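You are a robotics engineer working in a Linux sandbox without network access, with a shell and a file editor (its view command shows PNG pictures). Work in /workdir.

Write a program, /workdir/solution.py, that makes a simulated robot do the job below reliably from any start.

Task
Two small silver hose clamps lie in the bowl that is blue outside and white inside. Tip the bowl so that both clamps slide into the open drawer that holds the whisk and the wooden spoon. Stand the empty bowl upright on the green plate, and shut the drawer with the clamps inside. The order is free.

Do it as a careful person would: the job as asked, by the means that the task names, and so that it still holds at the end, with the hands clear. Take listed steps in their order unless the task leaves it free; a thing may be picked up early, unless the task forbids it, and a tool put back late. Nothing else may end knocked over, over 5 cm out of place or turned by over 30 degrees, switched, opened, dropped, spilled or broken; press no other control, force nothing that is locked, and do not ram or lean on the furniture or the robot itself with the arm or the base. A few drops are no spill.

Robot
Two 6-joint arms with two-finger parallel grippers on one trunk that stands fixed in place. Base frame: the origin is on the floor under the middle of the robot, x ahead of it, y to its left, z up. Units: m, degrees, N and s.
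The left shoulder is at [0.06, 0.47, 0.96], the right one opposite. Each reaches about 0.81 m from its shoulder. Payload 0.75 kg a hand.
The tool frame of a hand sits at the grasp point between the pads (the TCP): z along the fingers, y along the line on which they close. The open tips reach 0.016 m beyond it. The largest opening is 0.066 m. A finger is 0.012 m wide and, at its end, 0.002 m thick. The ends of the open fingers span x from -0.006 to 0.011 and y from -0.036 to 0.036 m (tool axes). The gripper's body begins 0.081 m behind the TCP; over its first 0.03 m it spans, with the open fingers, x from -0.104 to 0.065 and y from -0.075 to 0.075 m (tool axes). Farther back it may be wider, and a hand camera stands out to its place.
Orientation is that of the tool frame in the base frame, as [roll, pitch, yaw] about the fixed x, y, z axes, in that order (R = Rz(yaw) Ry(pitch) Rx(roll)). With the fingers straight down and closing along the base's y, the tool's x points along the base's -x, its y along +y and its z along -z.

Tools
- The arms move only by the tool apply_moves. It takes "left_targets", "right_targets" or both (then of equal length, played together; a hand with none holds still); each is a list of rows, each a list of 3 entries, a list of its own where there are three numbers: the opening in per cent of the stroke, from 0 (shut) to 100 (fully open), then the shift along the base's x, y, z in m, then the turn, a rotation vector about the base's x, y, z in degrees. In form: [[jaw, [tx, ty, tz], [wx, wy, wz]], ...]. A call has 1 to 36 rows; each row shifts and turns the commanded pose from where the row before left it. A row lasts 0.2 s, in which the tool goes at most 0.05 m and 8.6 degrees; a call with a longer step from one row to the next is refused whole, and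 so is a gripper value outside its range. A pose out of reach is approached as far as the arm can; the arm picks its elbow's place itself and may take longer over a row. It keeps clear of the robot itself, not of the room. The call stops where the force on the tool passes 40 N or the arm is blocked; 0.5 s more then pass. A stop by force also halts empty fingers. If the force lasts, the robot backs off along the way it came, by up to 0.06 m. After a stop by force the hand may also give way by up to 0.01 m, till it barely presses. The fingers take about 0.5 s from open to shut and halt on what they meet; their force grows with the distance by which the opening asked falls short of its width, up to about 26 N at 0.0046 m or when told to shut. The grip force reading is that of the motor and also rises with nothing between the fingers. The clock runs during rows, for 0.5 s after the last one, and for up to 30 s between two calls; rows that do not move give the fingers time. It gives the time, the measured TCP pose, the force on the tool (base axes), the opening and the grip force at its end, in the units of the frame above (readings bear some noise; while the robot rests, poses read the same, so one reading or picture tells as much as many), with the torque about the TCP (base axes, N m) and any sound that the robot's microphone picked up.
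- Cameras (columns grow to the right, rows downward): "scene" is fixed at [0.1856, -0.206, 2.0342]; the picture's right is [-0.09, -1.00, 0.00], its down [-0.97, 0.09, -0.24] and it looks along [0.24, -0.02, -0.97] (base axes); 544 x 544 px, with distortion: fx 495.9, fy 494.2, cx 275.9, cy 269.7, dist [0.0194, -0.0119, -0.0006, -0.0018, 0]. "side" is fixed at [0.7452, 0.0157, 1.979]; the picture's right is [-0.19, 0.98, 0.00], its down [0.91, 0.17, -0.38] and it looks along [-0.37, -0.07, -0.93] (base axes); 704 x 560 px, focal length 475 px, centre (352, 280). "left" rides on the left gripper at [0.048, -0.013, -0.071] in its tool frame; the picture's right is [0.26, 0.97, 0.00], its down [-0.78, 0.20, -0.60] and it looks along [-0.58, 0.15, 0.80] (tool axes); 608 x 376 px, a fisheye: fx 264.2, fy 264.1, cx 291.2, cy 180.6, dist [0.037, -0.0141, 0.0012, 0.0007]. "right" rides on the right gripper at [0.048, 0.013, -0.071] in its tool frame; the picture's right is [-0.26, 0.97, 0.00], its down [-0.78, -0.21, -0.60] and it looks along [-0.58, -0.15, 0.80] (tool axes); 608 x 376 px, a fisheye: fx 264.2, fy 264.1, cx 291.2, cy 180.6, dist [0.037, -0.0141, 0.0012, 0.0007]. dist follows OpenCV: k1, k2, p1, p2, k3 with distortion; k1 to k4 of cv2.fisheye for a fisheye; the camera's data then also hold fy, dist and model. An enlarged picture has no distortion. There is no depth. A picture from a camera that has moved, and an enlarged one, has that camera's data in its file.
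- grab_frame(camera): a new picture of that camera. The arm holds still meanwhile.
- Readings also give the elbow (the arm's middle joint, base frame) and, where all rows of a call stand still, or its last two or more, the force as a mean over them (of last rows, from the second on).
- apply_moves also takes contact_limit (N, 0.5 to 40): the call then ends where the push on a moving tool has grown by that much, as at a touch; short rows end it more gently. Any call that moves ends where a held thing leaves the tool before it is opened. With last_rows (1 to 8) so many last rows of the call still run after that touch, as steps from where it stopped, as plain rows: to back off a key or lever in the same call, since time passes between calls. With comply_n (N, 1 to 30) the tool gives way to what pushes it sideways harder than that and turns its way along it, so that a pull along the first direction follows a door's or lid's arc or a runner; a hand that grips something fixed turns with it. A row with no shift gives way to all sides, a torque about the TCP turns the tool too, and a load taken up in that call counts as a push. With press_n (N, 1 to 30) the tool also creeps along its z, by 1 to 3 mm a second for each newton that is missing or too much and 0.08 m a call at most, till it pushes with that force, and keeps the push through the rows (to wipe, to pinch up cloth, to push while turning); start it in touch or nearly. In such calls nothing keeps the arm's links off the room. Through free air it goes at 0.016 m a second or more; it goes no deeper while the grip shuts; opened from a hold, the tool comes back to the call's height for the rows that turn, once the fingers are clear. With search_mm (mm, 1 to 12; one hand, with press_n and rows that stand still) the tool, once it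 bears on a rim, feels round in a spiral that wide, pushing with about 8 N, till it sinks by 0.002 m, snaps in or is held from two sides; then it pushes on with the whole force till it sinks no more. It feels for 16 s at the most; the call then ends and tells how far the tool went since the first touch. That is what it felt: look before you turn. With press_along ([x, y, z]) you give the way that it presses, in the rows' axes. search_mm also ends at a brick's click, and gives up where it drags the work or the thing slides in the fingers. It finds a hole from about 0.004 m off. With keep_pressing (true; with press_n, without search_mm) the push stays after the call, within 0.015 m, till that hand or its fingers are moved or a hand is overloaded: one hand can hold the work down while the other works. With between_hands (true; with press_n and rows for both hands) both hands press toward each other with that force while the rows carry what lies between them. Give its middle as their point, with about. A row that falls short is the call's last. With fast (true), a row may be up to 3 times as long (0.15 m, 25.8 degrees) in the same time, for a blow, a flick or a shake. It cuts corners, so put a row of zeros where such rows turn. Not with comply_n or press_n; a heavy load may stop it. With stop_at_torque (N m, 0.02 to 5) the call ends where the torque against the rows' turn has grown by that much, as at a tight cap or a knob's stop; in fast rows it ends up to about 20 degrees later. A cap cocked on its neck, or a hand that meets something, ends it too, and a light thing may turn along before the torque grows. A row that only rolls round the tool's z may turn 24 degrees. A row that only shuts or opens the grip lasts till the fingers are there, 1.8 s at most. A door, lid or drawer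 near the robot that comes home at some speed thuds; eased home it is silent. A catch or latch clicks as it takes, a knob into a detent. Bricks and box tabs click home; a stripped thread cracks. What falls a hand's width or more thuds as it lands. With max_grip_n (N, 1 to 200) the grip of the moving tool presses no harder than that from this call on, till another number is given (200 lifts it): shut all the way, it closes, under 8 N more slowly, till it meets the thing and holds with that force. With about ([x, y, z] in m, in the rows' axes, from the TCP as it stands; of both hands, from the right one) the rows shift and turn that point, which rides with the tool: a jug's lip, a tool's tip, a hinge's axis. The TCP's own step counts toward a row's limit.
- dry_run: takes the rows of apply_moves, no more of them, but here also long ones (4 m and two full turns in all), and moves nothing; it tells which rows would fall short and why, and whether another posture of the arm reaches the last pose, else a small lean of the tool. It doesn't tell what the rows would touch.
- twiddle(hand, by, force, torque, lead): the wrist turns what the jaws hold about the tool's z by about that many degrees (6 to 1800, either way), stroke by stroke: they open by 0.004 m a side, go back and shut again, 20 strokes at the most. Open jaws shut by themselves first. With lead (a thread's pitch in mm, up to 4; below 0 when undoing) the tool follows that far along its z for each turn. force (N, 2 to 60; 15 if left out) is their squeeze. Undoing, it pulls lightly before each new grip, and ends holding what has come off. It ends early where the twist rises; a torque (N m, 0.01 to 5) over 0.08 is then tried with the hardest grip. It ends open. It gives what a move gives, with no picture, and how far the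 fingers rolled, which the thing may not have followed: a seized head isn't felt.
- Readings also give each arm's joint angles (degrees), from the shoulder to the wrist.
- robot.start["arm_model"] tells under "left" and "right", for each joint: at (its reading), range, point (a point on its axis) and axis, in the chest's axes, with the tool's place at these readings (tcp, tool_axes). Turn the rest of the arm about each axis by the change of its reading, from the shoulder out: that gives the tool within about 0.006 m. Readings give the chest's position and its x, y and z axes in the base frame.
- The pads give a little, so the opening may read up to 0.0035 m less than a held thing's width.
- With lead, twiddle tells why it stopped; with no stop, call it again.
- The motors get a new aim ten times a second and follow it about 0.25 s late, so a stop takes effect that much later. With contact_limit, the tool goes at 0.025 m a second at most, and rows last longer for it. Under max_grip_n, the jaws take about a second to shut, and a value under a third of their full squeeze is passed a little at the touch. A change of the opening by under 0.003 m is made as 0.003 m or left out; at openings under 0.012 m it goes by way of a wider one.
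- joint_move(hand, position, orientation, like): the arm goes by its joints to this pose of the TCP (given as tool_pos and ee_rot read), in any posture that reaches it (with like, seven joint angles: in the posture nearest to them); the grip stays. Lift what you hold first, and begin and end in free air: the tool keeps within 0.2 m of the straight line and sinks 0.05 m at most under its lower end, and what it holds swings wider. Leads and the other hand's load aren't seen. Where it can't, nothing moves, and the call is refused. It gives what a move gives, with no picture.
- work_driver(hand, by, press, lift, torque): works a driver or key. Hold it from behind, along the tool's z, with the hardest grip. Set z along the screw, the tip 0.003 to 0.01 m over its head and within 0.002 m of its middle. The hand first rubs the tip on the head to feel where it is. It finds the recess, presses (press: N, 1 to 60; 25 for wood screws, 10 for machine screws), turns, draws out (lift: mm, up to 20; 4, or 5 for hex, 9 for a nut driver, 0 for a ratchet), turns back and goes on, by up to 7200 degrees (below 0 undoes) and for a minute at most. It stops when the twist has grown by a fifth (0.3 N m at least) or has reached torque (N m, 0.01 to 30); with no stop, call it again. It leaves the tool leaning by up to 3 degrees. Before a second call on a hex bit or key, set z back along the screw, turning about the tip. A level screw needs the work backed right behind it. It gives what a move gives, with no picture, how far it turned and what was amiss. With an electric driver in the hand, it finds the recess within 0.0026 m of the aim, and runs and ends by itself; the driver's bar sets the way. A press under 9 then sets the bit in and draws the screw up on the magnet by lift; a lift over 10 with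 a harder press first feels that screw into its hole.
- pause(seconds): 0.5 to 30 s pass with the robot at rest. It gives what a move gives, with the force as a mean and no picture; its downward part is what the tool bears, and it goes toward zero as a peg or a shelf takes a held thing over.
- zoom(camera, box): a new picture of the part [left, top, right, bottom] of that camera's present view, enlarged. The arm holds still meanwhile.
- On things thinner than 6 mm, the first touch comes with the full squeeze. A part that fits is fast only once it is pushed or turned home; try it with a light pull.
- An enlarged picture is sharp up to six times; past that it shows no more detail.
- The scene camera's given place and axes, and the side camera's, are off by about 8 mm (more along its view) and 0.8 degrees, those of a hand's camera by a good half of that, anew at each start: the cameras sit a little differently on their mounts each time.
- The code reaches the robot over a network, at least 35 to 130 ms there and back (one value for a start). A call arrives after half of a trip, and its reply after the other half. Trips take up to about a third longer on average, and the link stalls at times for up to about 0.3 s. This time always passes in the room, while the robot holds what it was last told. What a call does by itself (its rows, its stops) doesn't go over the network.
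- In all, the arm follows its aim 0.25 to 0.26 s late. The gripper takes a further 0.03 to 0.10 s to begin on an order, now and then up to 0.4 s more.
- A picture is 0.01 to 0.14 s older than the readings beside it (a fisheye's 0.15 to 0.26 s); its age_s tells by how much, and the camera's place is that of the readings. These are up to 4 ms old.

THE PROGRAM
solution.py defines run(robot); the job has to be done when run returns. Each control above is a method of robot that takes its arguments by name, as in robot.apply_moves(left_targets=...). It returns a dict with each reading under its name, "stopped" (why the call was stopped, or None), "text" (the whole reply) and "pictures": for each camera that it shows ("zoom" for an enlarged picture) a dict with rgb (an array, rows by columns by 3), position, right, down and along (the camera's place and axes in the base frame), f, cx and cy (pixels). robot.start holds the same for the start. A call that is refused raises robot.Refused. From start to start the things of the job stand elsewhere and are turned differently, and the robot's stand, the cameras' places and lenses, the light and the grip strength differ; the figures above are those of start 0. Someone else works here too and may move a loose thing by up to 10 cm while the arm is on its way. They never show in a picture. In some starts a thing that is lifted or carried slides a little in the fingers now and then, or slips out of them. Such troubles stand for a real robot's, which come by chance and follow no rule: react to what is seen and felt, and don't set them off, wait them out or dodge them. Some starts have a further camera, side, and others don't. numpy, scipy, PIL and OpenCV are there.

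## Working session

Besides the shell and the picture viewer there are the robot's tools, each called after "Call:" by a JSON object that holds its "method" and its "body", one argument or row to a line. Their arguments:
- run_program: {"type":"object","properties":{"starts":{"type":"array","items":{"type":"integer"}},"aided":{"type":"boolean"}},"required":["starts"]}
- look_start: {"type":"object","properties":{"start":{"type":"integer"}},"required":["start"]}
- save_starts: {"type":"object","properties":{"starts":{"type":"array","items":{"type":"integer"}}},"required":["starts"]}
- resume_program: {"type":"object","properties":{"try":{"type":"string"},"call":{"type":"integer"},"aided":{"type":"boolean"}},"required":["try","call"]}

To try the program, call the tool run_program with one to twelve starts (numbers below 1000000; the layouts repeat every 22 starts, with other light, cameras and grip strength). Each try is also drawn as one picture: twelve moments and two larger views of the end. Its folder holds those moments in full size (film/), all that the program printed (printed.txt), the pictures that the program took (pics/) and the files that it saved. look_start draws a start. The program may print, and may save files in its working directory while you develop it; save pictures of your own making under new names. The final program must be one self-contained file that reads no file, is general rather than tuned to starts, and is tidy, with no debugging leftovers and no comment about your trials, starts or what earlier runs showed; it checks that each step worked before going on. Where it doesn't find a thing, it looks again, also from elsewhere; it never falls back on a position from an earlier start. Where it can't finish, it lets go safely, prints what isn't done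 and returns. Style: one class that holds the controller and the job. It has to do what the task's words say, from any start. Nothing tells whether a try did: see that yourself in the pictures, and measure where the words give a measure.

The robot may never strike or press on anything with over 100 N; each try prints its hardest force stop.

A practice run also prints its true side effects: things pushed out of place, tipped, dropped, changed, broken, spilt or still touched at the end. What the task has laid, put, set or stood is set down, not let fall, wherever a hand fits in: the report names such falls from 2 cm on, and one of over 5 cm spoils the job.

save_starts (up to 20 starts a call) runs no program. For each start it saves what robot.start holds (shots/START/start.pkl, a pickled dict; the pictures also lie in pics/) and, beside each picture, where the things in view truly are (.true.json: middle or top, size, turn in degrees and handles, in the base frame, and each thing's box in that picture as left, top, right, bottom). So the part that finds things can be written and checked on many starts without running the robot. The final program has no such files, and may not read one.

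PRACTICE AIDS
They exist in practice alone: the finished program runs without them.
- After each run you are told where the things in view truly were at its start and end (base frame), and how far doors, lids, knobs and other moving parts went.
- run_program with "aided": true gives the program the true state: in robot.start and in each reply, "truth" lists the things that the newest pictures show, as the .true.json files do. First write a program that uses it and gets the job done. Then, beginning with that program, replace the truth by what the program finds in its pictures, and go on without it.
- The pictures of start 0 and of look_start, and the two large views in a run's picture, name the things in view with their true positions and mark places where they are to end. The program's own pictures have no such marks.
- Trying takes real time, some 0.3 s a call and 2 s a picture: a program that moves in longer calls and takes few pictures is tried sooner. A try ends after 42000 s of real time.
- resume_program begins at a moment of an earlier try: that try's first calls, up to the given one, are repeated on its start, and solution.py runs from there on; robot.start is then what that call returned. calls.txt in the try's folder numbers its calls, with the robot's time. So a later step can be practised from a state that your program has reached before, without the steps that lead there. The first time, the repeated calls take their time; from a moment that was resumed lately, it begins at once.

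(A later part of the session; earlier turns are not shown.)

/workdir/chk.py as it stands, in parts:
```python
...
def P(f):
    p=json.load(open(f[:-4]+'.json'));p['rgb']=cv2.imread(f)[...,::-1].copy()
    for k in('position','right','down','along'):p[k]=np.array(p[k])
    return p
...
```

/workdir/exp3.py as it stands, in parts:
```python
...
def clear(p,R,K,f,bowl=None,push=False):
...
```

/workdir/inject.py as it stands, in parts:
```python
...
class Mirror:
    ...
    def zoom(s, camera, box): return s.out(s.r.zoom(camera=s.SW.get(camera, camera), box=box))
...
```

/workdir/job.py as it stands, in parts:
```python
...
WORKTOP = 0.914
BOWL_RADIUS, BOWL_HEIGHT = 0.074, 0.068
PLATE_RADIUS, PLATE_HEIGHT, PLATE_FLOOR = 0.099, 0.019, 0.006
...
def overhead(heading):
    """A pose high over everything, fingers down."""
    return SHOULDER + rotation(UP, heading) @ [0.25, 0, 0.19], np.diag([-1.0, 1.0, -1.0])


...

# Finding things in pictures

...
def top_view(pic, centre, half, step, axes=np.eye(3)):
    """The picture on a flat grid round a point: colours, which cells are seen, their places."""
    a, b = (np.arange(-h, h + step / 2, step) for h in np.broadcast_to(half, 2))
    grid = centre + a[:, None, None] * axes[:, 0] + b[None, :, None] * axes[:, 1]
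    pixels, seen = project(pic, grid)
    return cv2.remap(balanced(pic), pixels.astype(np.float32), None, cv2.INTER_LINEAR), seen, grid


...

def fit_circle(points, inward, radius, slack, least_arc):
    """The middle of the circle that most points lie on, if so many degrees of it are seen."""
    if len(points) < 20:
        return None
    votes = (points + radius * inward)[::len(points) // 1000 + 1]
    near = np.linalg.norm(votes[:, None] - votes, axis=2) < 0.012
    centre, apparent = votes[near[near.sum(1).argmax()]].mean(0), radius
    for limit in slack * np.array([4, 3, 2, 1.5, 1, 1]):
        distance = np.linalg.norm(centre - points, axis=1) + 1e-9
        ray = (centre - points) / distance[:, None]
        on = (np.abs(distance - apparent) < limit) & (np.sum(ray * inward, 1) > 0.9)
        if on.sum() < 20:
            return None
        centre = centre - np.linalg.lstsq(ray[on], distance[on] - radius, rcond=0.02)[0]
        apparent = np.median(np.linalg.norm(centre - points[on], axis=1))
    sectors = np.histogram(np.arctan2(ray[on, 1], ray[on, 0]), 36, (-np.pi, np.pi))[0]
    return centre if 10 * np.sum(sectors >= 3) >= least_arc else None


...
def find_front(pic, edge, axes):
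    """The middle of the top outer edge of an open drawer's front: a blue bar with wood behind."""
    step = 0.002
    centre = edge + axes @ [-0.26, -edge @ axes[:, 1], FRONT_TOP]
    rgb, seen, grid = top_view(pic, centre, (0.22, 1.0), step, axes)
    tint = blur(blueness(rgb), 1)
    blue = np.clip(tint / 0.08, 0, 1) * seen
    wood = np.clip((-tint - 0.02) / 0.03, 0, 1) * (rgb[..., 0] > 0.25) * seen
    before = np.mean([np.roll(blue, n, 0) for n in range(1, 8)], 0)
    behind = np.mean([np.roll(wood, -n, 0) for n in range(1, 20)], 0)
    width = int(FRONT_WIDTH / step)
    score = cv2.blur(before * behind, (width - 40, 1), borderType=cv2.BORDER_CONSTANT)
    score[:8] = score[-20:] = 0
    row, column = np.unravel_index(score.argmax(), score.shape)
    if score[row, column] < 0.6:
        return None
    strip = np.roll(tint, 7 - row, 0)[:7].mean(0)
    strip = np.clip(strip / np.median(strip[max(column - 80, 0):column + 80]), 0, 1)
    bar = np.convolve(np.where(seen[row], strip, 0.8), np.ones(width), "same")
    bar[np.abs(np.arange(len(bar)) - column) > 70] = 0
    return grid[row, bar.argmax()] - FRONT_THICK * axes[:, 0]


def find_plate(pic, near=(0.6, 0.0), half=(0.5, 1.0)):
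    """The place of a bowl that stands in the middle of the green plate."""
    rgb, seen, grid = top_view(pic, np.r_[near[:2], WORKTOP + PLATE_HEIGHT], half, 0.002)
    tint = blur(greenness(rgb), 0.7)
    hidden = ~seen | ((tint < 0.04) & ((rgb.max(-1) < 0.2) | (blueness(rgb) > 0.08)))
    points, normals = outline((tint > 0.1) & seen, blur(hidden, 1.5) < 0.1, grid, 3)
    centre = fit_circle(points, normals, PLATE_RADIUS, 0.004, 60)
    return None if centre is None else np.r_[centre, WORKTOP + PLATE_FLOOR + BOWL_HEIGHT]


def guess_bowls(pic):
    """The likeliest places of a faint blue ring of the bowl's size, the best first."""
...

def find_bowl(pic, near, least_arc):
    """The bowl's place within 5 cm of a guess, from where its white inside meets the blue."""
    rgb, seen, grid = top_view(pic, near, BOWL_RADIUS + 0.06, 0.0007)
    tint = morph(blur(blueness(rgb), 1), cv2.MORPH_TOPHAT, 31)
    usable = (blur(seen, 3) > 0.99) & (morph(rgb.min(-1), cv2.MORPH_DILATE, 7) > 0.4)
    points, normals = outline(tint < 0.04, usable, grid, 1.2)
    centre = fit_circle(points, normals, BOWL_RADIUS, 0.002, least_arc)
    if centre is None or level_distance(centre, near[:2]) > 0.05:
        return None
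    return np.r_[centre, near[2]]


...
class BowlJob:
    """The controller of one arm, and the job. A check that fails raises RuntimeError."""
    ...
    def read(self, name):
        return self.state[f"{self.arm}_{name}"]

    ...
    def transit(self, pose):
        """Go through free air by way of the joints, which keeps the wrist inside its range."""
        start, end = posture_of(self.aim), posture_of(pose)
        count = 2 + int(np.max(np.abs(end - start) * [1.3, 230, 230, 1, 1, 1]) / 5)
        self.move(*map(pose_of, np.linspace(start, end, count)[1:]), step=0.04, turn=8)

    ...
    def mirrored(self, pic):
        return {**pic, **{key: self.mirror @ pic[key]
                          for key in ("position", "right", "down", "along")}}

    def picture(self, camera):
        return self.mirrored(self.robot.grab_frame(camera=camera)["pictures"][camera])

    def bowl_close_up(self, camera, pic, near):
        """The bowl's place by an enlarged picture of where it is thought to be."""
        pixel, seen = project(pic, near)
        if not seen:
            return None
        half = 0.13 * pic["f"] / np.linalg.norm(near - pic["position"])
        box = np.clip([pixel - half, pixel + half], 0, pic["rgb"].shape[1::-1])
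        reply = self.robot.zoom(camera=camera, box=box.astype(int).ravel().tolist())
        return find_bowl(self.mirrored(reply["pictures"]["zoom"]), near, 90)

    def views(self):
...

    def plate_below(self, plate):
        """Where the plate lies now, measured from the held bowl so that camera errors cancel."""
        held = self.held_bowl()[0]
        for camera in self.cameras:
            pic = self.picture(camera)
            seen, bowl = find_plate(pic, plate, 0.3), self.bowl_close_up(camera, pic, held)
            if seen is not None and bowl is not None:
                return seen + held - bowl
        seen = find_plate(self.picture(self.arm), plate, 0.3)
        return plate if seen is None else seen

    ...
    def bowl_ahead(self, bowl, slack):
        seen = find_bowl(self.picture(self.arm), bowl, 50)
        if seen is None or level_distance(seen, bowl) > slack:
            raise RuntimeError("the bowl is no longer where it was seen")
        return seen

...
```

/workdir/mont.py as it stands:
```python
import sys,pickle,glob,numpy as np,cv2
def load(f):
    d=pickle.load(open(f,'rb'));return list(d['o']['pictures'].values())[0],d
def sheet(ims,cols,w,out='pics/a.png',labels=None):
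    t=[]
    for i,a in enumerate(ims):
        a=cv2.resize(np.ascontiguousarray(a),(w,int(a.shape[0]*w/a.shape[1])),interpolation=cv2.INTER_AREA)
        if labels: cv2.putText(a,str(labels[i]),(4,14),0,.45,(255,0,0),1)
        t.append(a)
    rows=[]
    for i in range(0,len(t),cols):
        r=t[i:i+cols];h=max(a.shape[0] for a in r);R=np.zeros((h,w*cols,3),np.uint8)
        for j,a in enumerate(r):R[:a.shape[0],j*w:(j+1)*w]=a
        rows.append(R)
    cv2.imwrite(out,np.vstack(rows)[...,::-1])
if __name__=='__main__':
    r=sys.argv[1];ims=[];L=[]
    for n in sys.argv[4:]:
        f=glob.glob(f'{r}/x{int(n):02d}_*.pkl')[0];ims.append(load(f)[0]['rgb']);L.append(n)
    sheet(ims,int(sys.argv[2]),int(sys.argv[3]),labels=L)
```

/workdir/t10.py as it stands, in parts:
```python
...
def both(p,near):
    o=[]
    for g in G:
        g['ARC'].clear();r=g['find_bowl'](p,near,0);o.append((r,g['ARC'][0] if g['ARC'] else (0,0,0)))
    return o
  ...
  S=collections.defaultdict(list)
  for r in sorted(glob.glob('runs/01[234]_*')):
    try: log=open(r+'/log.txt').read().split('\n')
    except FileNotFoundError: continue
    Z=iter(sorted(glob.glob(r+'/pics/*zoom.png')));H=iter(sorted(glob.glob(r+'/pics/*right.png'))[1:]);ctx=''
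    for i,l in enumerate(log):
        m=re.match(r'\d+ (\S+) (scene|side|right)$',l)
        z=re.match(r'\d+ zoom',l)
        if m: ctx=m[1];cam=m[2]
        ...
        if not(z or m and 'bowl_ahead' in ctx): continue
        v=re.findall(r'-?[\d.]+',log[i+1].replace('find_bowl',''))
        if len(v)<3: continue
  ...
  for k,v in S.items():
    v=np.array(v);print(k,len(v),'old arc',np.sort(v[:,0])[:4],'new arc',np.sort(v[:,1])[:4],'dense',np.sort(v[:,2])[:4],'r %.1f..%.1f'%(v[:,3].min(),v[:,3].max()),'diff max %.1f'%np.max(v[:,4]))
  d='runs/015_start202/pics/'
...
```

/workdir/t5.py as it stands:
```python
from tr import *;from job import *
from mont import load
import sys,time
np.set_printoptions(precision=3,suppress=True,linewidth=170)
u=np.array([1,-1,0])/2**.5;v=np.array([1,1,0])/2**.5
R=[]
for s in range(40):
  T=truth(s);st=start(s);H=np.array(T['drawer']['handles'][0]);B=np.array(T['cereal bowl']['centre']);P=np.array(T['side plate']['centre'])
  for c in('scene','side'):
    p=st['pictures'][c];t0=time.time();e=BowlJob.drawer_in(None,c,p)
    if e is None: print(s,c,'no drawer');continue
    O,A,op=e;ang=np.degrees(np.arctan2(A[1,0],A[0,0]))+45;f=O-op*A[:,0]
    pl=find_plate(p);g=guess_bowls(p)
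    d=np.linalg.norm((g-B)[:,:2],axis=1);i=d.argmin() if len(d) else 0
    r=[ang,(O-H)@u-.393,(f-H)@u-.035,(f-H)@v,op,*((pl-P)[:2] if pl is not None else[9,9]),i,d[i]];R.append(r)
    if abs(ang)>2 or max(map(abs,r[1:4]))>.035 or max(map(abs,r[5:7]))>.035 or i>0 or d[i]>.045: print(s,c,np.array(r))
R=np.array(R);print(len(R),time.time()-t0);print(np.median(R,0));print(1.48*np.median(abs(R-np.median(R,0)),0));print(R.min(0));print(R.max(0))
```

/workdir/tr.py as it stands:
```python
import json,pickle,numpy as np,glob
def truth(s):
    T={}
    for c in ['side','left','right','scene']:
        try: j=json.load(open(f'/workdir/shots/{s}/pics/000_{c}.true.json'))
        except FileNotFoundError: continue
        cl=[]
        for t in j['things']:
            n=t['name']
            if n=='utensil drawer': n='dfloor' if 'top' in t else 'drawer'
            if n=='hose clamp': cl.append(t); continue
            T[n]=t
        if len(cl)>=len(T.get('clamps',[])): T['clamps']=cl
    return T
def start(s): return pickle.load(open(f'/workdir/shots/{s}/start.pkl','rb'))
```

```bash
cd /workdir && cat > look.py <<'E'

def run(robot):
    import json
    job = BowlJob(robot); out = []; g = globals(); real = g.setdefault('real', g['find_bowl'])
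    true = [t['centre'] for t in robot.start['truth'] if t['name'] == 'cereal bowl'][0]
    def look(cam):
        pic = job.picture(cam)
        g['find_bowl'] = lambda p, near, a: out.append((cam, near.tolist()))
        for near in guess_bowls(pic): job.bowl_close_up(cam, pic, near)
    for cam in job.cameras: look(cam)
    for h in (-15, 20, 55):
        job.transit(overhead(h)); look('right')
    json.dump((true, out), open('near.json', 'w'))
E
cat job.py look.py > solution.py
python3 - <<'E'
import re,glob,numpy as np
from t10 import *
for r in sorted(glob.glob('runs/01[234]_*')):
    try: log=open(r+'/log.txt').read().split('\n')
    except FileNotFoundError: continue
    n=sum(bool(re.match(r'\d+ zoom',l)) for l in log);m=len(glob.glob(r+'/pics/*zoom.png'))
    if n!=m: print('mismatch',r,n,m)
    Z=iter(sorted(glob.glob(r+'/pics/*zoom.png')))
    for i,l in enumerate(log):
        if re.match(r'\d+ zoom',l):
            f=next(Z);v=re.findall(r'-?[\d.]+',log[i+1].replace('find_bowl',''))
            if len(v)==3 and float(v[2])<.985:
                b=both(P(f),np.array(v,float))
                if b[1][1][0]<250: print(f,v,b[0][1],b[1][1])
E
```

```text
runs/012_start105/pics/002_zoom.png ['0.692', '-0.329', '0.982'] (150, 150, np.float64(0.07388110323514668)) (210, 190, np.float64(0.07334523903147042))
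runs/012_start105/pics/009_zoom.png ['0.692', '-0.329', '0.982'] (170, 150, np.float64(0.07388496024434431)) (210, 210, np.float64(0.07312808954198005))
runs/014_start29/pics/013_zoom.png ['0.649', '-0.287', '0.982'] (120, 110, np.float64(0.07361061219325674)) (100, 100, np.float64(0.07387997172651607))
runs/014_start30/pics/002_zoom.png ['0.664', '0.376', '0.982'] (0, 0, 0) (0, 0, 0)
```

Call:
{"method": "run_program", "body": {
  "starts": [202,301,302,303,304,305,306,307,308,309,310,311],
  "aided": true
}}

```text
start 202: the program ran to its end; ended at 11 s after 28 calls; force stops 0; side effects: none; picture: runs/016_start202/film.png
truly, at the start (base frame, m): cereal bowl middle [0.658, -0.304, 0.948], turned -135.0 degrees; utensil drawer top [0.55, -0.086, 0.701], turned -135.0 degrees; hose clamp middle [0.656, -0.306, 0.928], turned -135.0 degrees; hose clamp middle [0.648, -0.314, 0.928], turned -135.0 degrees; side plate middle [0.492, -0.531, 0.924], turned 133.0 degrees; utensil drawer middle [0.521, -0.057, 0.727], slid to 0.38 (shut 0.0, open 0.42)
truly, at the end (base frame, m): cereal bowl middle [0.658, -0.304, 0.948], turned -135.0 degrees; utensil drawer top [0.55, -0.086, 0.701], turned -135.0 degrees; hose clamp middle [0.656, -0.306, 0.928], turned -135.0 degrees; hose clamp middle [0.648, -0.314, 0.928], turned -135.0 degrees; side plate middle [0.492, -0.531, 0.924], turned 133.0 degrees; utensil drawer middle [0.521, -0.057, 0.727], slid to 0.38 (shut 0.0, open 0.42)
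truly, parts that move: utensil drawer slides from 0 (shut) to 420 (open) mm: 380 at the start, 380 to 380 on the way, 380 at the end

start 301: the program ran to its end; ended at 12 s after 28 calls; force stops 0; side effects: none; picture: runs/016_start301/film.png
truly, at the start (base frame, m): cereal bowl middle [0.658, -0.304, 0.948], turned -135.0 degrees; utensil drawer top [0.55, -0.086, 0.701], turned -135.0 degrees; hose clamp middle [0.655, -0.306, 0.928], turned -135.0 degrees; hose clamp middle [0.648, -0.314, 0.928], turned -135.0 degrees; side plate middle [0.489, -0.458, 0.924], turned 83.0 degrees; utensil drawer middle [0.521, -0.057, 0.727], slid to 0.38 (shut 0.0, open 0.42); mug middle [0.442, -0.838, 0.961], turned -165.0 degrees; teacup middle [0.396, -0.997, 0.945], turned 5.0 degrees; towel drawer middle [0.316, -0.797, 0.725], slid to 0.0 (shut 0.0, open 0.42)
truly, at the end (base frame, m): cereal bowl middle [0.658, -0.304, 0.948], turned -135.0 degrees; utensil drawer top [0.55, -0.086, 0.701], turned -135.0 degrees; hose clamp middle [0.655, -0.306, 0.928], turned -135.0 degrees; hose clamp middle [0.648, -0.314, 0.928], turned -135.0 degrees; side plate middle [0.489, -0.458, 0.924], turned 83.0 degrees; utensil drawer middle [0.521, -0.057, 0.727], slid to 0.38 (shut 0.0, open 0.42)
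truly, parts that move: utensil drawer slides from 0 (shut) to 420 (open) mm: 380 at the start, 380 to 380 on the way, 380 at the end; towel drawer slides from 0 (shut) to 420 (open) mm: 0 at the start, 0 to 0 on the way, 0 at the end

start 302: the program ran to its end; ended at 12 s after 28 calls; force stops 0; side effects: none; picture: runs/016_start302/film.png
truly, at the start (base frame, m): cereal bowl middle [0.658, -0.304, 0.948], turned -135.0 degrees; utensil drawer top [0.55, -0.086, 0.701], turned -135.0 degrees; hose clamp middle [0.655, -0.306, 0.928], turned -135.0 degrees; hose clamp middle [0.648, -0.314, 0.928], turned -135.0 degrees; side plate middle [0.496, -0.445, 0.924], turned 63.0 degrees; utensil drawer middle [0.521, -0.057, 0.727], slid to 0.38 (shut 0.0, open 0.42); bottle brush middle [0.445, -0.177, 0.733], turned -45.0 degrees
truly, at the end (base frame, m): cereal bowl middle [0.658, -0.304, 0.948], turned -135.0 degrees; utensil drawer top [0.55, -0.086, 0.701], turned -135.0 degrees; hose clamp middle [0.655, -0.306, 0.928], turned -135.0 degrees; hose clamp middle [0.648, -0.314, 0.928], turned -135.0 degrees; side plate middle [0.496, -0.445, 0.924], turned 63.0 degrees; utensil drawer middle [0.521, -0.057, 0.727], slid to 0.38 (shut 0.0, open 0.42)
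truly, parts that move: utensil drawer slides from 0 (shut) to 420 (open) mm: 380 at the start, 380 to 380 on the way, 380 at the end

start 303: the program ran to its end; ended at 13 s after 28 calls; force stops 0; side effects: none; picture: runs/016_start303/film.png
truly, at the start (base frame, m): cereal bowl middle [0.693, -0.339, 0.948], turned -135.0 degrees; utensil drawer top [0.585, -0.122, 0.701], turned -135.0 degrees; hose clamp middle [0.691, -0.342, 0.928], turned -135.0 degrees; hose clamp middle [0.683, -0.349, 0.928], turned -135.0 degrees; side plate middle [0.53, -0.498, 0.924], turned -130.0 degrees; utensil drawer middle [0.556, -0.092, 0.727], slid to 0.38 (shut 0.0, open 0.42)
truly, at the end (base frame, m): cereal bowl middle [0.693, -0.339, 0.948], turned -135.0 degrees; utensil drawer top [0.585, -0.122, 0.701], turned -135.0 degrees; hose clamp middle [0.691, -0.342, 0.928], turned -135.0 degrees; hose clamp middle [0.683, -0.349, 0.928], turned -135.0 degrees; side plate middle [0.53, -0.498, 0.924], turned -130.0 degrees; utensil drawer middle [0.556, -0.092, 0.727], slid to 0.38 (shut 0.0, open 0.42)
truly, parts that move: utensil drawer slides from 0 (shut) to 420 (open) mm: 380 at the start, 380 to 380 on the way, 380 at the end

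start 304: the program ran to its end; ended at 12 s after 28 calls; force stops 0; side effects: none; picture: runs/016_start304/film.png
truly, at the start (base frame, m): cereal bowl middle [0.658, -0.516, 0.948], turned -135.0 degrees; utensil drawer top [0.55, -0.298, 0.701], turned -135.0 degrees; hose clamp middle [0.656, -0.518, 0.928], turned -135.0 degrees; hose clamp middle [0.648, -0.526, 0.928], turned -135.0 degrees; side plate middle [0.509, -0.672, 0.924], turned -38.0 degrees; utensil drawer middle [0.521, -0.269, 0.727], slid to 0.38 (shut 0.0, open 0.42); bottle brush middle [0.446, -0.389, 0.733], turned -45.0 degrees
truly, at the end (base frame, m): cereal bowl middle [0.658, -0.516, 0.948], turned -135.0 degrees; utensil drawer top [0.55, -0.298, 0.701], turned -135.0 degrees; hose clamp middle [0.656, -0.518, 0.928], turned -135.0 degrees; hose clamp middle [0.648, -0.526, 0.928], turned -135.0 degrees; side plate middle [0.509, -0.672, 0.924], turned -38.0 degrees; utensil drawer middle [0.521, -0.269, 0.727], slid to 0.38 (shut 0.0, open 0.42)
truly, parts that move: utensil drawer slides from 0 (shut) to 420 (open) mm: 380 at the start, 380 to 380 on the way, 380 at the end

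start 305: the program ran to its end; ended at 11 s after 28 calls; force stops 0; side effects: none; picture: runs/016_start305/film.png
truly, at the start (base frame, m): cereal bowl middle [0.658, -0.304, 0.948], turned -135.0 degrees; utensil drawer top [0.55, -0.086, 0.701], turned -135.0 degrees; hose clamp middle [0.655, -0.306, 0.928], turned -135.0 degrees; hose clamp middle [0.648, -0.314, 0.928], turned -135.0 degrees; side plate middle [0.528, -0.512, 0.924], turned -36.0 degrees; utensil drawer middle [0.521, -0.057, 0.727], slid to 0.38 (shut 0.0, open 0.42); mug middle [0.442, -0.838, 0.961], turned -165.0 degrees; teacup middle [0.396, -0.997, 0.945], turned 5.0 degrees; towel drawer middle [0.316, -0.797, 0.725], slid to 0.0 (shut 0.0, open 0.42)
truly, at the end (base frame, m): cereal bowl middle [0.658, -0.304, 0.948], turned -135.0 degrees; utensil drawer top [0.55, -0.086, 0.701], turned -135.0 degrees; hose clamp middle [0.655, -0.306, 0.928], turned -135.0 degrees; hose clamp middle [0.648, -0.314, 0.928], turned -135.0 degrees; side plate middle [0.528, -0.512, 0.924], turned -36.0 degrees; utensil drawer middle [0.521, -0.057, 0.727], slid to 0.38 (shut 0.0, open 0.42)
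truly, parts that move: utensil drawer slides from 0 (shut) to 420 (open) mm: 380 at the start, 380 to 380 on the way, 380 at the end; towel drawer slides from 0 (shut) to 420 (open) mm: 0 at the start, 0 to 0 on the way, 0 at the end

start 306: the program ran to its end; ended at 12 s after 28 calls; force stops 0; side effects: none; picture: runs/016_start306/film.png
truly, at the start (base frame, m): cereal bowl middle [0.658, -0.304, 0.948], turned -135.0 degrees; utensil drawer top [0.55, -0.086, 0.701], turned -135.0 degrees; hose clamp middle [0.656, -0.306, 0.928], turned -135.0 degrees; hose clamp middle [0.648, -0.314, 0.928], turned -135.0 degrees; side plate middle [0.422, -0.556, 0.924], turned 23.0 degrees; utensil drawer middle [0.521, -0.057, 0.727], slid to 0.38 (shut 0.0, open 0.42)
truly, at the end (base frame, m): cereal bowl middle [0.658, -0.304, 0.948], turned -135.0 degrees; utensil drawer top [0.55, -0.086, 0.701], turned -135.0 degrees; hose clamp middle [0.656, -0.306, 0.928], turned -135.0 degrees; hose clamp middle [0.648, -0.314, 0.928], turned -135.0 degrees; side plate middle [0.422, -0.556, 0.924], turned 23.0 degrees; utensil drawer middle [0.521, -0.057, 0.727], slid to 0.38 (shut 0.0, open 0.42)
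truly, parts that move: utensil drawer slides from 0 (shut) to 420 (open) mm: 380 at the start, 380 to 380 on the way, 380 at the end

start 307: the program ran to its end; ended at 11 s after 28 calls; force stops 0; side effects: none; picture: runs/016_start307/film.png
truly, at the start (base frame, m): cereal bowl middle [0.658, -0.304, 0.948], turned -135.0 degrees; utensil drawer top [0.55, -0.086, 0.701], turned -135.0 degrees; hose clamp middle [0.655, -0.306, 0.928], turned -135.0 degrees; hose clamp middle [0.648, -0.314, 0.928], turned -135.0 degrees; side plate middle [0.536, -0.495, 0.924], turned 140.0 degrees; utensil drawer middle [0.521, -0.057, 0.727], slid to 0.38 (shut 0.0, open 0.42)
truly, at the end (base frame, m): cereal bowl middle [0.658, -0.304, 0.948], turned -135.0 degrees; utensil drawer top [0.55, -0.086, 0.701], turned -135.0 degrees; hose clamp middle [0.655, -0.306, 0.928], turned -135.0 degrees; hose clamp middle [0.648, -0.314, 0.928], turned -135.0 degrees; side plate middle [0.536, -0.495, 0.924], turned 140.0 degrees; utensil drawer middle [0.521, -0.057, 0.727], slid to 0.38 (shut 0.0, open 0.42)
truly, parts that move: utensil drawer slides from 0 (shut) to 420 (open) mm: 380 at the start, 380 to 380 on the way, 380 at the end

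start 308: the program ran to its end; ended at 12 s after 28 calls; force stops 0; side effects: none; picture: runs/016_start308/film.png
truly, at the start (base frame, m): cereal bowl middle [0.658, -0.304, 0.948], turned -135.0 degrees; utensil drawer top [0.55, -0.086, 0.701], turned -135.0 degrees; hose clamp middle [0.655, -0.306, 0.928], turned -135.0 degrees; hose clamp middle [0.648, -0.314, 0.928], turned -135.0 degrees; side plate middle [0.455, -0.54, 0.924], turned -21.0 degrees; utensil drawer middle [0.521, -0.057, 0.727], slid to 0.38 (shut 0.0, open 0.42); mug middle [0.442, -0.838, 0.961], turned -165.0 degrees; teacup middle [0.396, -0.997, 0.945], turned 5.0 degrees; towel drawer middle [0.316, -0.797, 0.725], slid to 0.0 (shut 0.0, open 0.42)
truly, at the end (base frame, m): cereal bowl middle [0.658, -0.304, 0.948], turned -135.0 degrees; utensil drawer top [0.55, -0.086, 0.701], turned -135.0 degrees; hose clamp middle [0.655, -0.306, 0.928], turned -135.0 degrees; hose clamp middle [0.648, -0.314, 0.928], turned -135.0 degrees; side plate middle [0.455, -0.54, 0.924], turned -21.0 degrees; utensil drawer middle [0.521, -0.057, 0.727], slid to 0.38 (shut 0.0, open 0.42)
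truly, parts that move: utensil drawer slides from 0 (shut) to 420 (open) mm: 380 at the start, 380 to 380 on the way, 380 at the end; towel drawer slides from 0 (shut) to 420 (open) mm: 0 at the start, 0 to 0 on the way, 0 at the end

start 309: the program ran to its end; ended at 12 s after 28 calls; force stops 0; side effects: none; picture: runs/016_start309/film.png
truly, at the start (base frame, m): cereal bowl middle [0.658, -0.304, 0.948], turned -135.0 degrees; utensil drawer top [0.55, -0.086, 0.701], turned -135.0 degrees; hose clamp middle [0.655, -0.306, 0.928], turned -135.0 degrees; hose clamp middle [0.648, -0.314, 0.928], turned -135.0 degrees; side plate middle [0.506, -0.479, 0.924], turned 18.0 degrees; utensil drawer middle [0.521, -0.057, 0.727], slid to 0.38 (shut 0.0, open 0.42); bottle brush middle [0.445, -0.177, 0.733], turned -45.0 degrees
truly, at the end (base frame, m): cereal bowl middle [0.658, -0.304, 0.948], turned -135.0 degrees; utensil drawer top [0.55, -0.086, 0.701], turned -135.0 degrees; hose clamp middle [0.655, -0.306, 0.928], turned -135.0 degrees; hose clamp middle [0.648, -0.314, 0.928], turned -135.0 degrees; side plate middle [0.506, -0.479, 0.924], turned 18.0 degrees; utensil drawer middle [0.521, -0.057, 0.727], slid to 0.38 (shut 0.0, open 0.42)
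truly, parts that move: utensil drawer slides from 0 (shut) to 420 (open) mm: 380 at the start, 380 to 380 on the way, 380 at the end

start 310: the program ran to its end; ended at 12 s after 28 calls; force stops 0; side effects: none; picture: runs/016_start310/film.png
truly, at the start (base frame, m): cereal bowl middle [0.658, -0.304, 0.948], turned -135.0 degrees; utensil drawer top [0.55, -0.086, 0.701], turned -135.0 degrees; hose clamp middle [0.655, -0.306, 0.928], turned -135.0 degrees; hose clamp middle [0.648, -0.314, 0.928], turned -135.0 degrees; side plate middle [0.518, -0.493, 0.924], turned 62.0 degrees; utensil drawer middle [0.521, -0.057, 0.727], slid to 0.38 (shut 0.0, open 0.42); bottle brush middle [0.445, -0.177, 0.733], turned -45.0 degrees
truly, at the end (base frame, m): cereal bowl middle [0.658, -0.304, 0.948], turned -135.0 degrees; utensil drawer top [0.55, -0.086, 0.701], turned -135.0 degrees; hose clamp middle [0.655, -0.306, 0.928], turned -135.0 degrees; hose clamp middle [0.648, -0.314, 0.928], turned -135.0 degrees; side plate middle [0.518, -0.493, 0.924], turned 62.0 degrees; utensil drawer middle [0.521, -0.057, 0.727], slid to 0.38 (shut 0.0, open 0.42)
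truly, parts that move: utensil drawer slides from 0 (shut) to 420 (open) mm: 380 at the start, 380 to 380 on the way, 380 at the end

start 311: the program ran to its end; ended at 11 s after 28 calls; force stops 0; side effects: none; picture: runs/016_start311/film.png
truly, at the start (base frame, m): cereal bowl middle [0.658, -0.304, 0.948], turned -135.0 degrees; utensil drawer top [0.55, -0.086, 0.701], turned -135.0 degrees; hose clamp middle [0.656, -0.306, 0.928], turned -135.0 degrees; hose clamp middle [0.648, -0.314, 0.928], turned -135.0 degrees; side plate middle [0.415, -0.549, 0.924], turned -160.0 degrees; utensil drawer middle [0.521, -0.057, 0.727], slid to 0.38 (shut 0.0, open 0.42)
truly, at the end (base frame, m): cereal bowl middle [0.658, -0.304, 0.948], turned -135.0 degrees; utensil drawer top [0.55, -0.086, 0.701], turned -135.0 degrees; hose clamp middle [0.656, -0.306, 0.928], turned -135.0 degrees; hose clamp middle [0.648, -0.314, 0.928], turned -135.0 degrees; side plate middle [0.415, -0.549, 0.924], turned -160.0 degrees; utensil drawer middle [0.521, -0.057, 0.727], slid to 0.38 (shut 0.0, open 0.42)
truly, parts that move: utensil drawer slides from 0 (shut) to 420 (open) mm: 380 at the start, 380 to 380 on the way, 380 at the end
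```

```bash
cd /workdir && cat > t11.py <<'E'
import sys,glob,json,numpy as np,collections
from chk import P
src=open('job.py').read().replace("    return centre if 10 * np.sum","    ARC.append((int(10*np.sum(sectors>=3)),int(10*np.sum(sectors>=10)),int(np.degrees(on.sum()*.0007/radius))))\n    return centre if 10 * np.sum")
g={'ARC':[]};exec(src,g)
S=collections.defaultdict(list)
for r in sorted(glob.glob('runs/016_*')):
    true,out=json.load(open(r+'/near.json'));Z=sorted(glob.glob(r+'/pics/*zoom.png'));assert len(Z)==len(out)
    first={}
    for (cam,near),f in zip(out,Z):
        g['ARC'].clear();c=g['find_bowl'](P(f),np.array(near),0)
        good=np.hypot(near[0]-true[0],near[1]-true[1])<.06
        a=g['ARC'][0] if c is not None else (0,0,0)
        S[cam,bool(good)].append(a)
        if not good and a[0]>=100: print(f,cam,np.round(c,2),a)
for k,v in sorted(S.items()):
    v=np.sort(np.array(v),0);v=v[:8] if k[1] else v[::-1][:8]
    print(k,len(S[k]),*v.T)
E
python3 t11.py
```

```text
runs/016_start304/pics/015_zoom.png right [ 0.35 -0.38  0.98] (100, 60, 54)
runs/016_start311/pics/010_zoom.png side [ 0.31 -0.11  0.98] (100, 60, 58)
('right', False) 125 [100  90  90  90  80  80  80  80] [60 50 50 50 50 50 40 40] [54 50 48 45 44 43 43 42]
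('right', True) 19 [ 80  80  90  90 100 100 100 110] [70 70 70 80 80 80 80 80] [61 65 66 69 73 74 78 79]
('scene', False) 36 [90 80 80 80 70 70 70 70] [60 60 50 50 50 50 40 40] [53 49 48 48 43 41 40 40]
('scene', True) 12 [280 310 340 360 360 360 360 360] [260 300 320 360 360 360 360 360] [228 265 281 312 312 315 315 316]
('side', False) 36 [100  80  80  70  60  60  30  30] [60 60 50 50 50 40 30 20] [58 47 46 44 41 41 27 18]
('side', True) 12 [200 210 240 260 260 290 300 310] [170 200 220 240 250 290 290 290] [159 181 198 209 225 250 263 266]
```

```bash
cd /workdir && python3 - <<'E'
s=open('job.py').read()
def rep(a,b):
    global s
    assert s.count(a)==1,a
    s=s.replace(a,b)
rep('''def fit_circle(points, inward, radius, slack, least_arc):
    """The middle of the circle that most points lie on, if so many degrees of it are seen."""
''','''def fit_circle(points, inward, step, radius, least_arc):
    """The middle of the circle that most of an outline lies on, if that covers so many degrees."""
''')
rep("    for limit in slack * np.array([4, 3, 2, 1.5, 1, 1]):","    for limit in max(2 * step, 0.002) * np.array([4, 3, 2, 1.5, 1, 1]):")
rep('''    sectors = np.histogram(np.arctan2(ray[on, 1], ray[on, 0]), 36, (-np.pi, np.pi))[0]
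    return centre if 10 * np.sum(sectors >= 3) >= least_arc else None
''','''    return centre if np.degrees(on.sum() * step / radius) >= least_arc else None
''')
rep('''    rgb, seen, grid = top_view(pic, np.r_[near[:2], WORKTOP + PLATE_HEIGHT], half, 0.002)
''','''    step = 0.002
    rgb, seen, grid = top_view(pic, np.r_[near[:2], WORKTOP + PLATE_HEIGHT], half, step)
''')
rep("fit_circle(points, normals, PLATE_RADIUS, 0.004, 60)","fit_circle(points, normals, step, PLATE_RADIUS, 40)")
rep('''    rgb, seen, grid = top_view(pic, near, BOWL_RADIUS + 0.06, 0.0007)
''','''    step = 0.0007
    rgb, seen, grid = top_view(pic, near, BOWL_RADIUS + 0.06, step)
''')
rep("fit_circle(points, normals, BOWL_RADIUS, 0.002, least_arc)","fit_circle(points, normals, step, BOWL_RADIUS, least_arc)")
rep('''        return find_bowl(self.mirrored(reply["pictures"]["zoom"]), near, 90)
''','''        least_arc = 100 if camera in self.cameras else 70
        return find_bowl(self.mirrored(reply["pictures"]["zoom"]), near, least_arc)
''')
rep("find_bowl(self.picture(self.arm), bowl, 50)","find_bowl(self.picture(self.arm), bowl, 35)")
open('job.py','w').write(s)
E
cat > t12.py <<'E'
import sys,re,glob,json,numpy as np,collections
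from chk import P
import job_v3 as old
from tr import truth,start
src=open('job.py').read().replace("    return centre if np.degrees","    ARC.append(int(np.degrees(on.sum()*step/radius)))\n    return centre if np.degrees")
g={'ARC':[]};exec(src,g);A=g['ARC']
S=collections.defaultdict(list)
def add(k,n,*a):
    A.clear();b=g[n](*a);o=getattr(old,n)(*a)
    S[k].append((A[0] if A else 0,0 if o is None or b is None else np.linalg.norm(o-b)*1e3,b is None))
for r in sorted(glob.glob('runs/01[234]_*')):
    if r.endswith('014_start30'): continue
    try: log=open(r+'/log.txt').read().split('\n')
    except FileNotFoundError: continue
    I={c:iter(sorted(glob.glob(r+f'/pics/*{c}.png'))[c!='zoom':]) for c in('zoom','right','scene','side')};ctx='';down=False
    for i,l in enumerate(log):
        m=re.match(r'\d+ (\S+) (scene|side|right)$',l);z=re.match(r'\d+ zoom',l)
        if m: ctx=m[1];cam=m[2];f=next(I[cam])
        if z: f=next(I['zoom'])
        if not(z or m): continue
        w=log[i+1].split(None,1)
        if w[0] not in('find_bowl','find_plate') or 'None' in w[1]: continue
        v=np.array(re.findall(r'-?[\d.]+',w[1]),float)
        if w[0]=='find_plate': add('plate '+cam+(' held' if 'plate_below' in ctx else ''),'find_plate',P(f))
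        else: add('hand' if not z else cam+(' held' if 'plate_below' in ctx else ' onplate' if v[2]>.985 else ' free'),'find_bowl',P(f),v,0)
for s in range(40):
    for c,p in start(s)['pictures'].items():
        if c in('scene','side'): add('start plate '+c,'find_plate',p)
for k,v in sorted(S.items()):
    v=np.array(v);print(k,len(v),'arc',np.sort(v[:,0])[:6],'diff max %.1f'%v[:,1].max(),'None',v[:,2].sum())
E
python3 t12.py; python3 t5.py 2>&1 | tail -8
```

```text
hand 56 arc [63. 64. 65. 67. 67. 67.] diff max 0.4 None 0.0
plate scene 51 arc [175. 179. 208. 208. 214. 216.] diff max 3.9 None 0.0
plate scene held 41 arc [ 96. 118. 119. 133. 133. 133.] diff max 1.0 None 0.0
right free 1 arc [81.] diff max 1.4 None 0.0
scene free 58 arc [173. 179. 245. 254. 254. 254.] diff max 3.0 None 0.0
scene held 41 arc [133. 142. 150. 152. 154. 168.] diff max 3.4 None 0.0
scene onplate 22 arc [237. 297. 304. 306. 310. 313.] diff max 4.4 None 0.0
side free 4 arc [226. 226. 227. 227.] diff max 1.0 None 0.0
start plate scene 40 arc [170. 207. 260. 267. 274. 295.] diff max 4.2 None 0.0
start plate side 40 arc [177. 197. 236. 259. 262. 263.] diff max 0.6 None 0.0
16 scene [-0.999 -0.006 -0.01  -0.011  0.362 -0.018 -0.01   1.     0.021]
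28 scene [-0.142 -0.029 -0.031  0.018  0.36  -0.007  0.038  0.     0.035]
80 0.7275829315185547
[ 0.16  -0.001 -0.004  0.001  0.361 -0.    -0.     0.     0.012]
[0.406 0.011 0.011 0.01  0.004 0.011 0.011 0.    0.007]
[-0.999 -0.029 -0.031 -0.026  0.35  -0.018 -0.031  0.     0.   ]
[1.32  0.022 0.022 0.024 0.368 0.027 0.038 1.    0.035]
```

```bash
cd /workdir && cp job.py solution.py && awk 'length>100' solution.py | wc -l && md5sum solution.py && sed -n '/^def fit_circle/,/^def find_edge/p' solution.py
```

```text
0
470430a2d32c58d35ef0617fa3824ea1  solution.py
def fit_circle(points, inward, step, radius, least_arc):
    """The middle of the circle that most of an outline lies on, if that covers so many degrees."""
    if len(points) < 20:
        return None
    votes = (points + radius * inward)[::len(points) // 1000 + 1]
    near = np.linalg.norm(votes[:, None] - votes, axis=2) < 0.012
    centre, apparent = votes[near[near.sum(1).argmax()]].mean(0), radius
    for limit in max(2 * step, 0.002) * np.array([4, 3, 2, 1.5, 1, 1]):
        distance = np.linalg.norm(centre - points, axis=1) + 1e-9
        ray = (centre - points) / distance[:, None]
        on = (np.abs(distance - apparent) < limit) & (np.sum(ray * inward, 1) > 0.9)
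        if on.sum() < 20:
            return None
        centre = centre - np.linalg.lstsq(ray[on], distance[on] - radius, rcond=0.02)[0]
        apparent = np.median(np.linalg.norm(centre - points[on], axis=1))
    return centre if np.degrees(on.sum() * step / radius) >= least_arc else None


def find_edge(pic):
```

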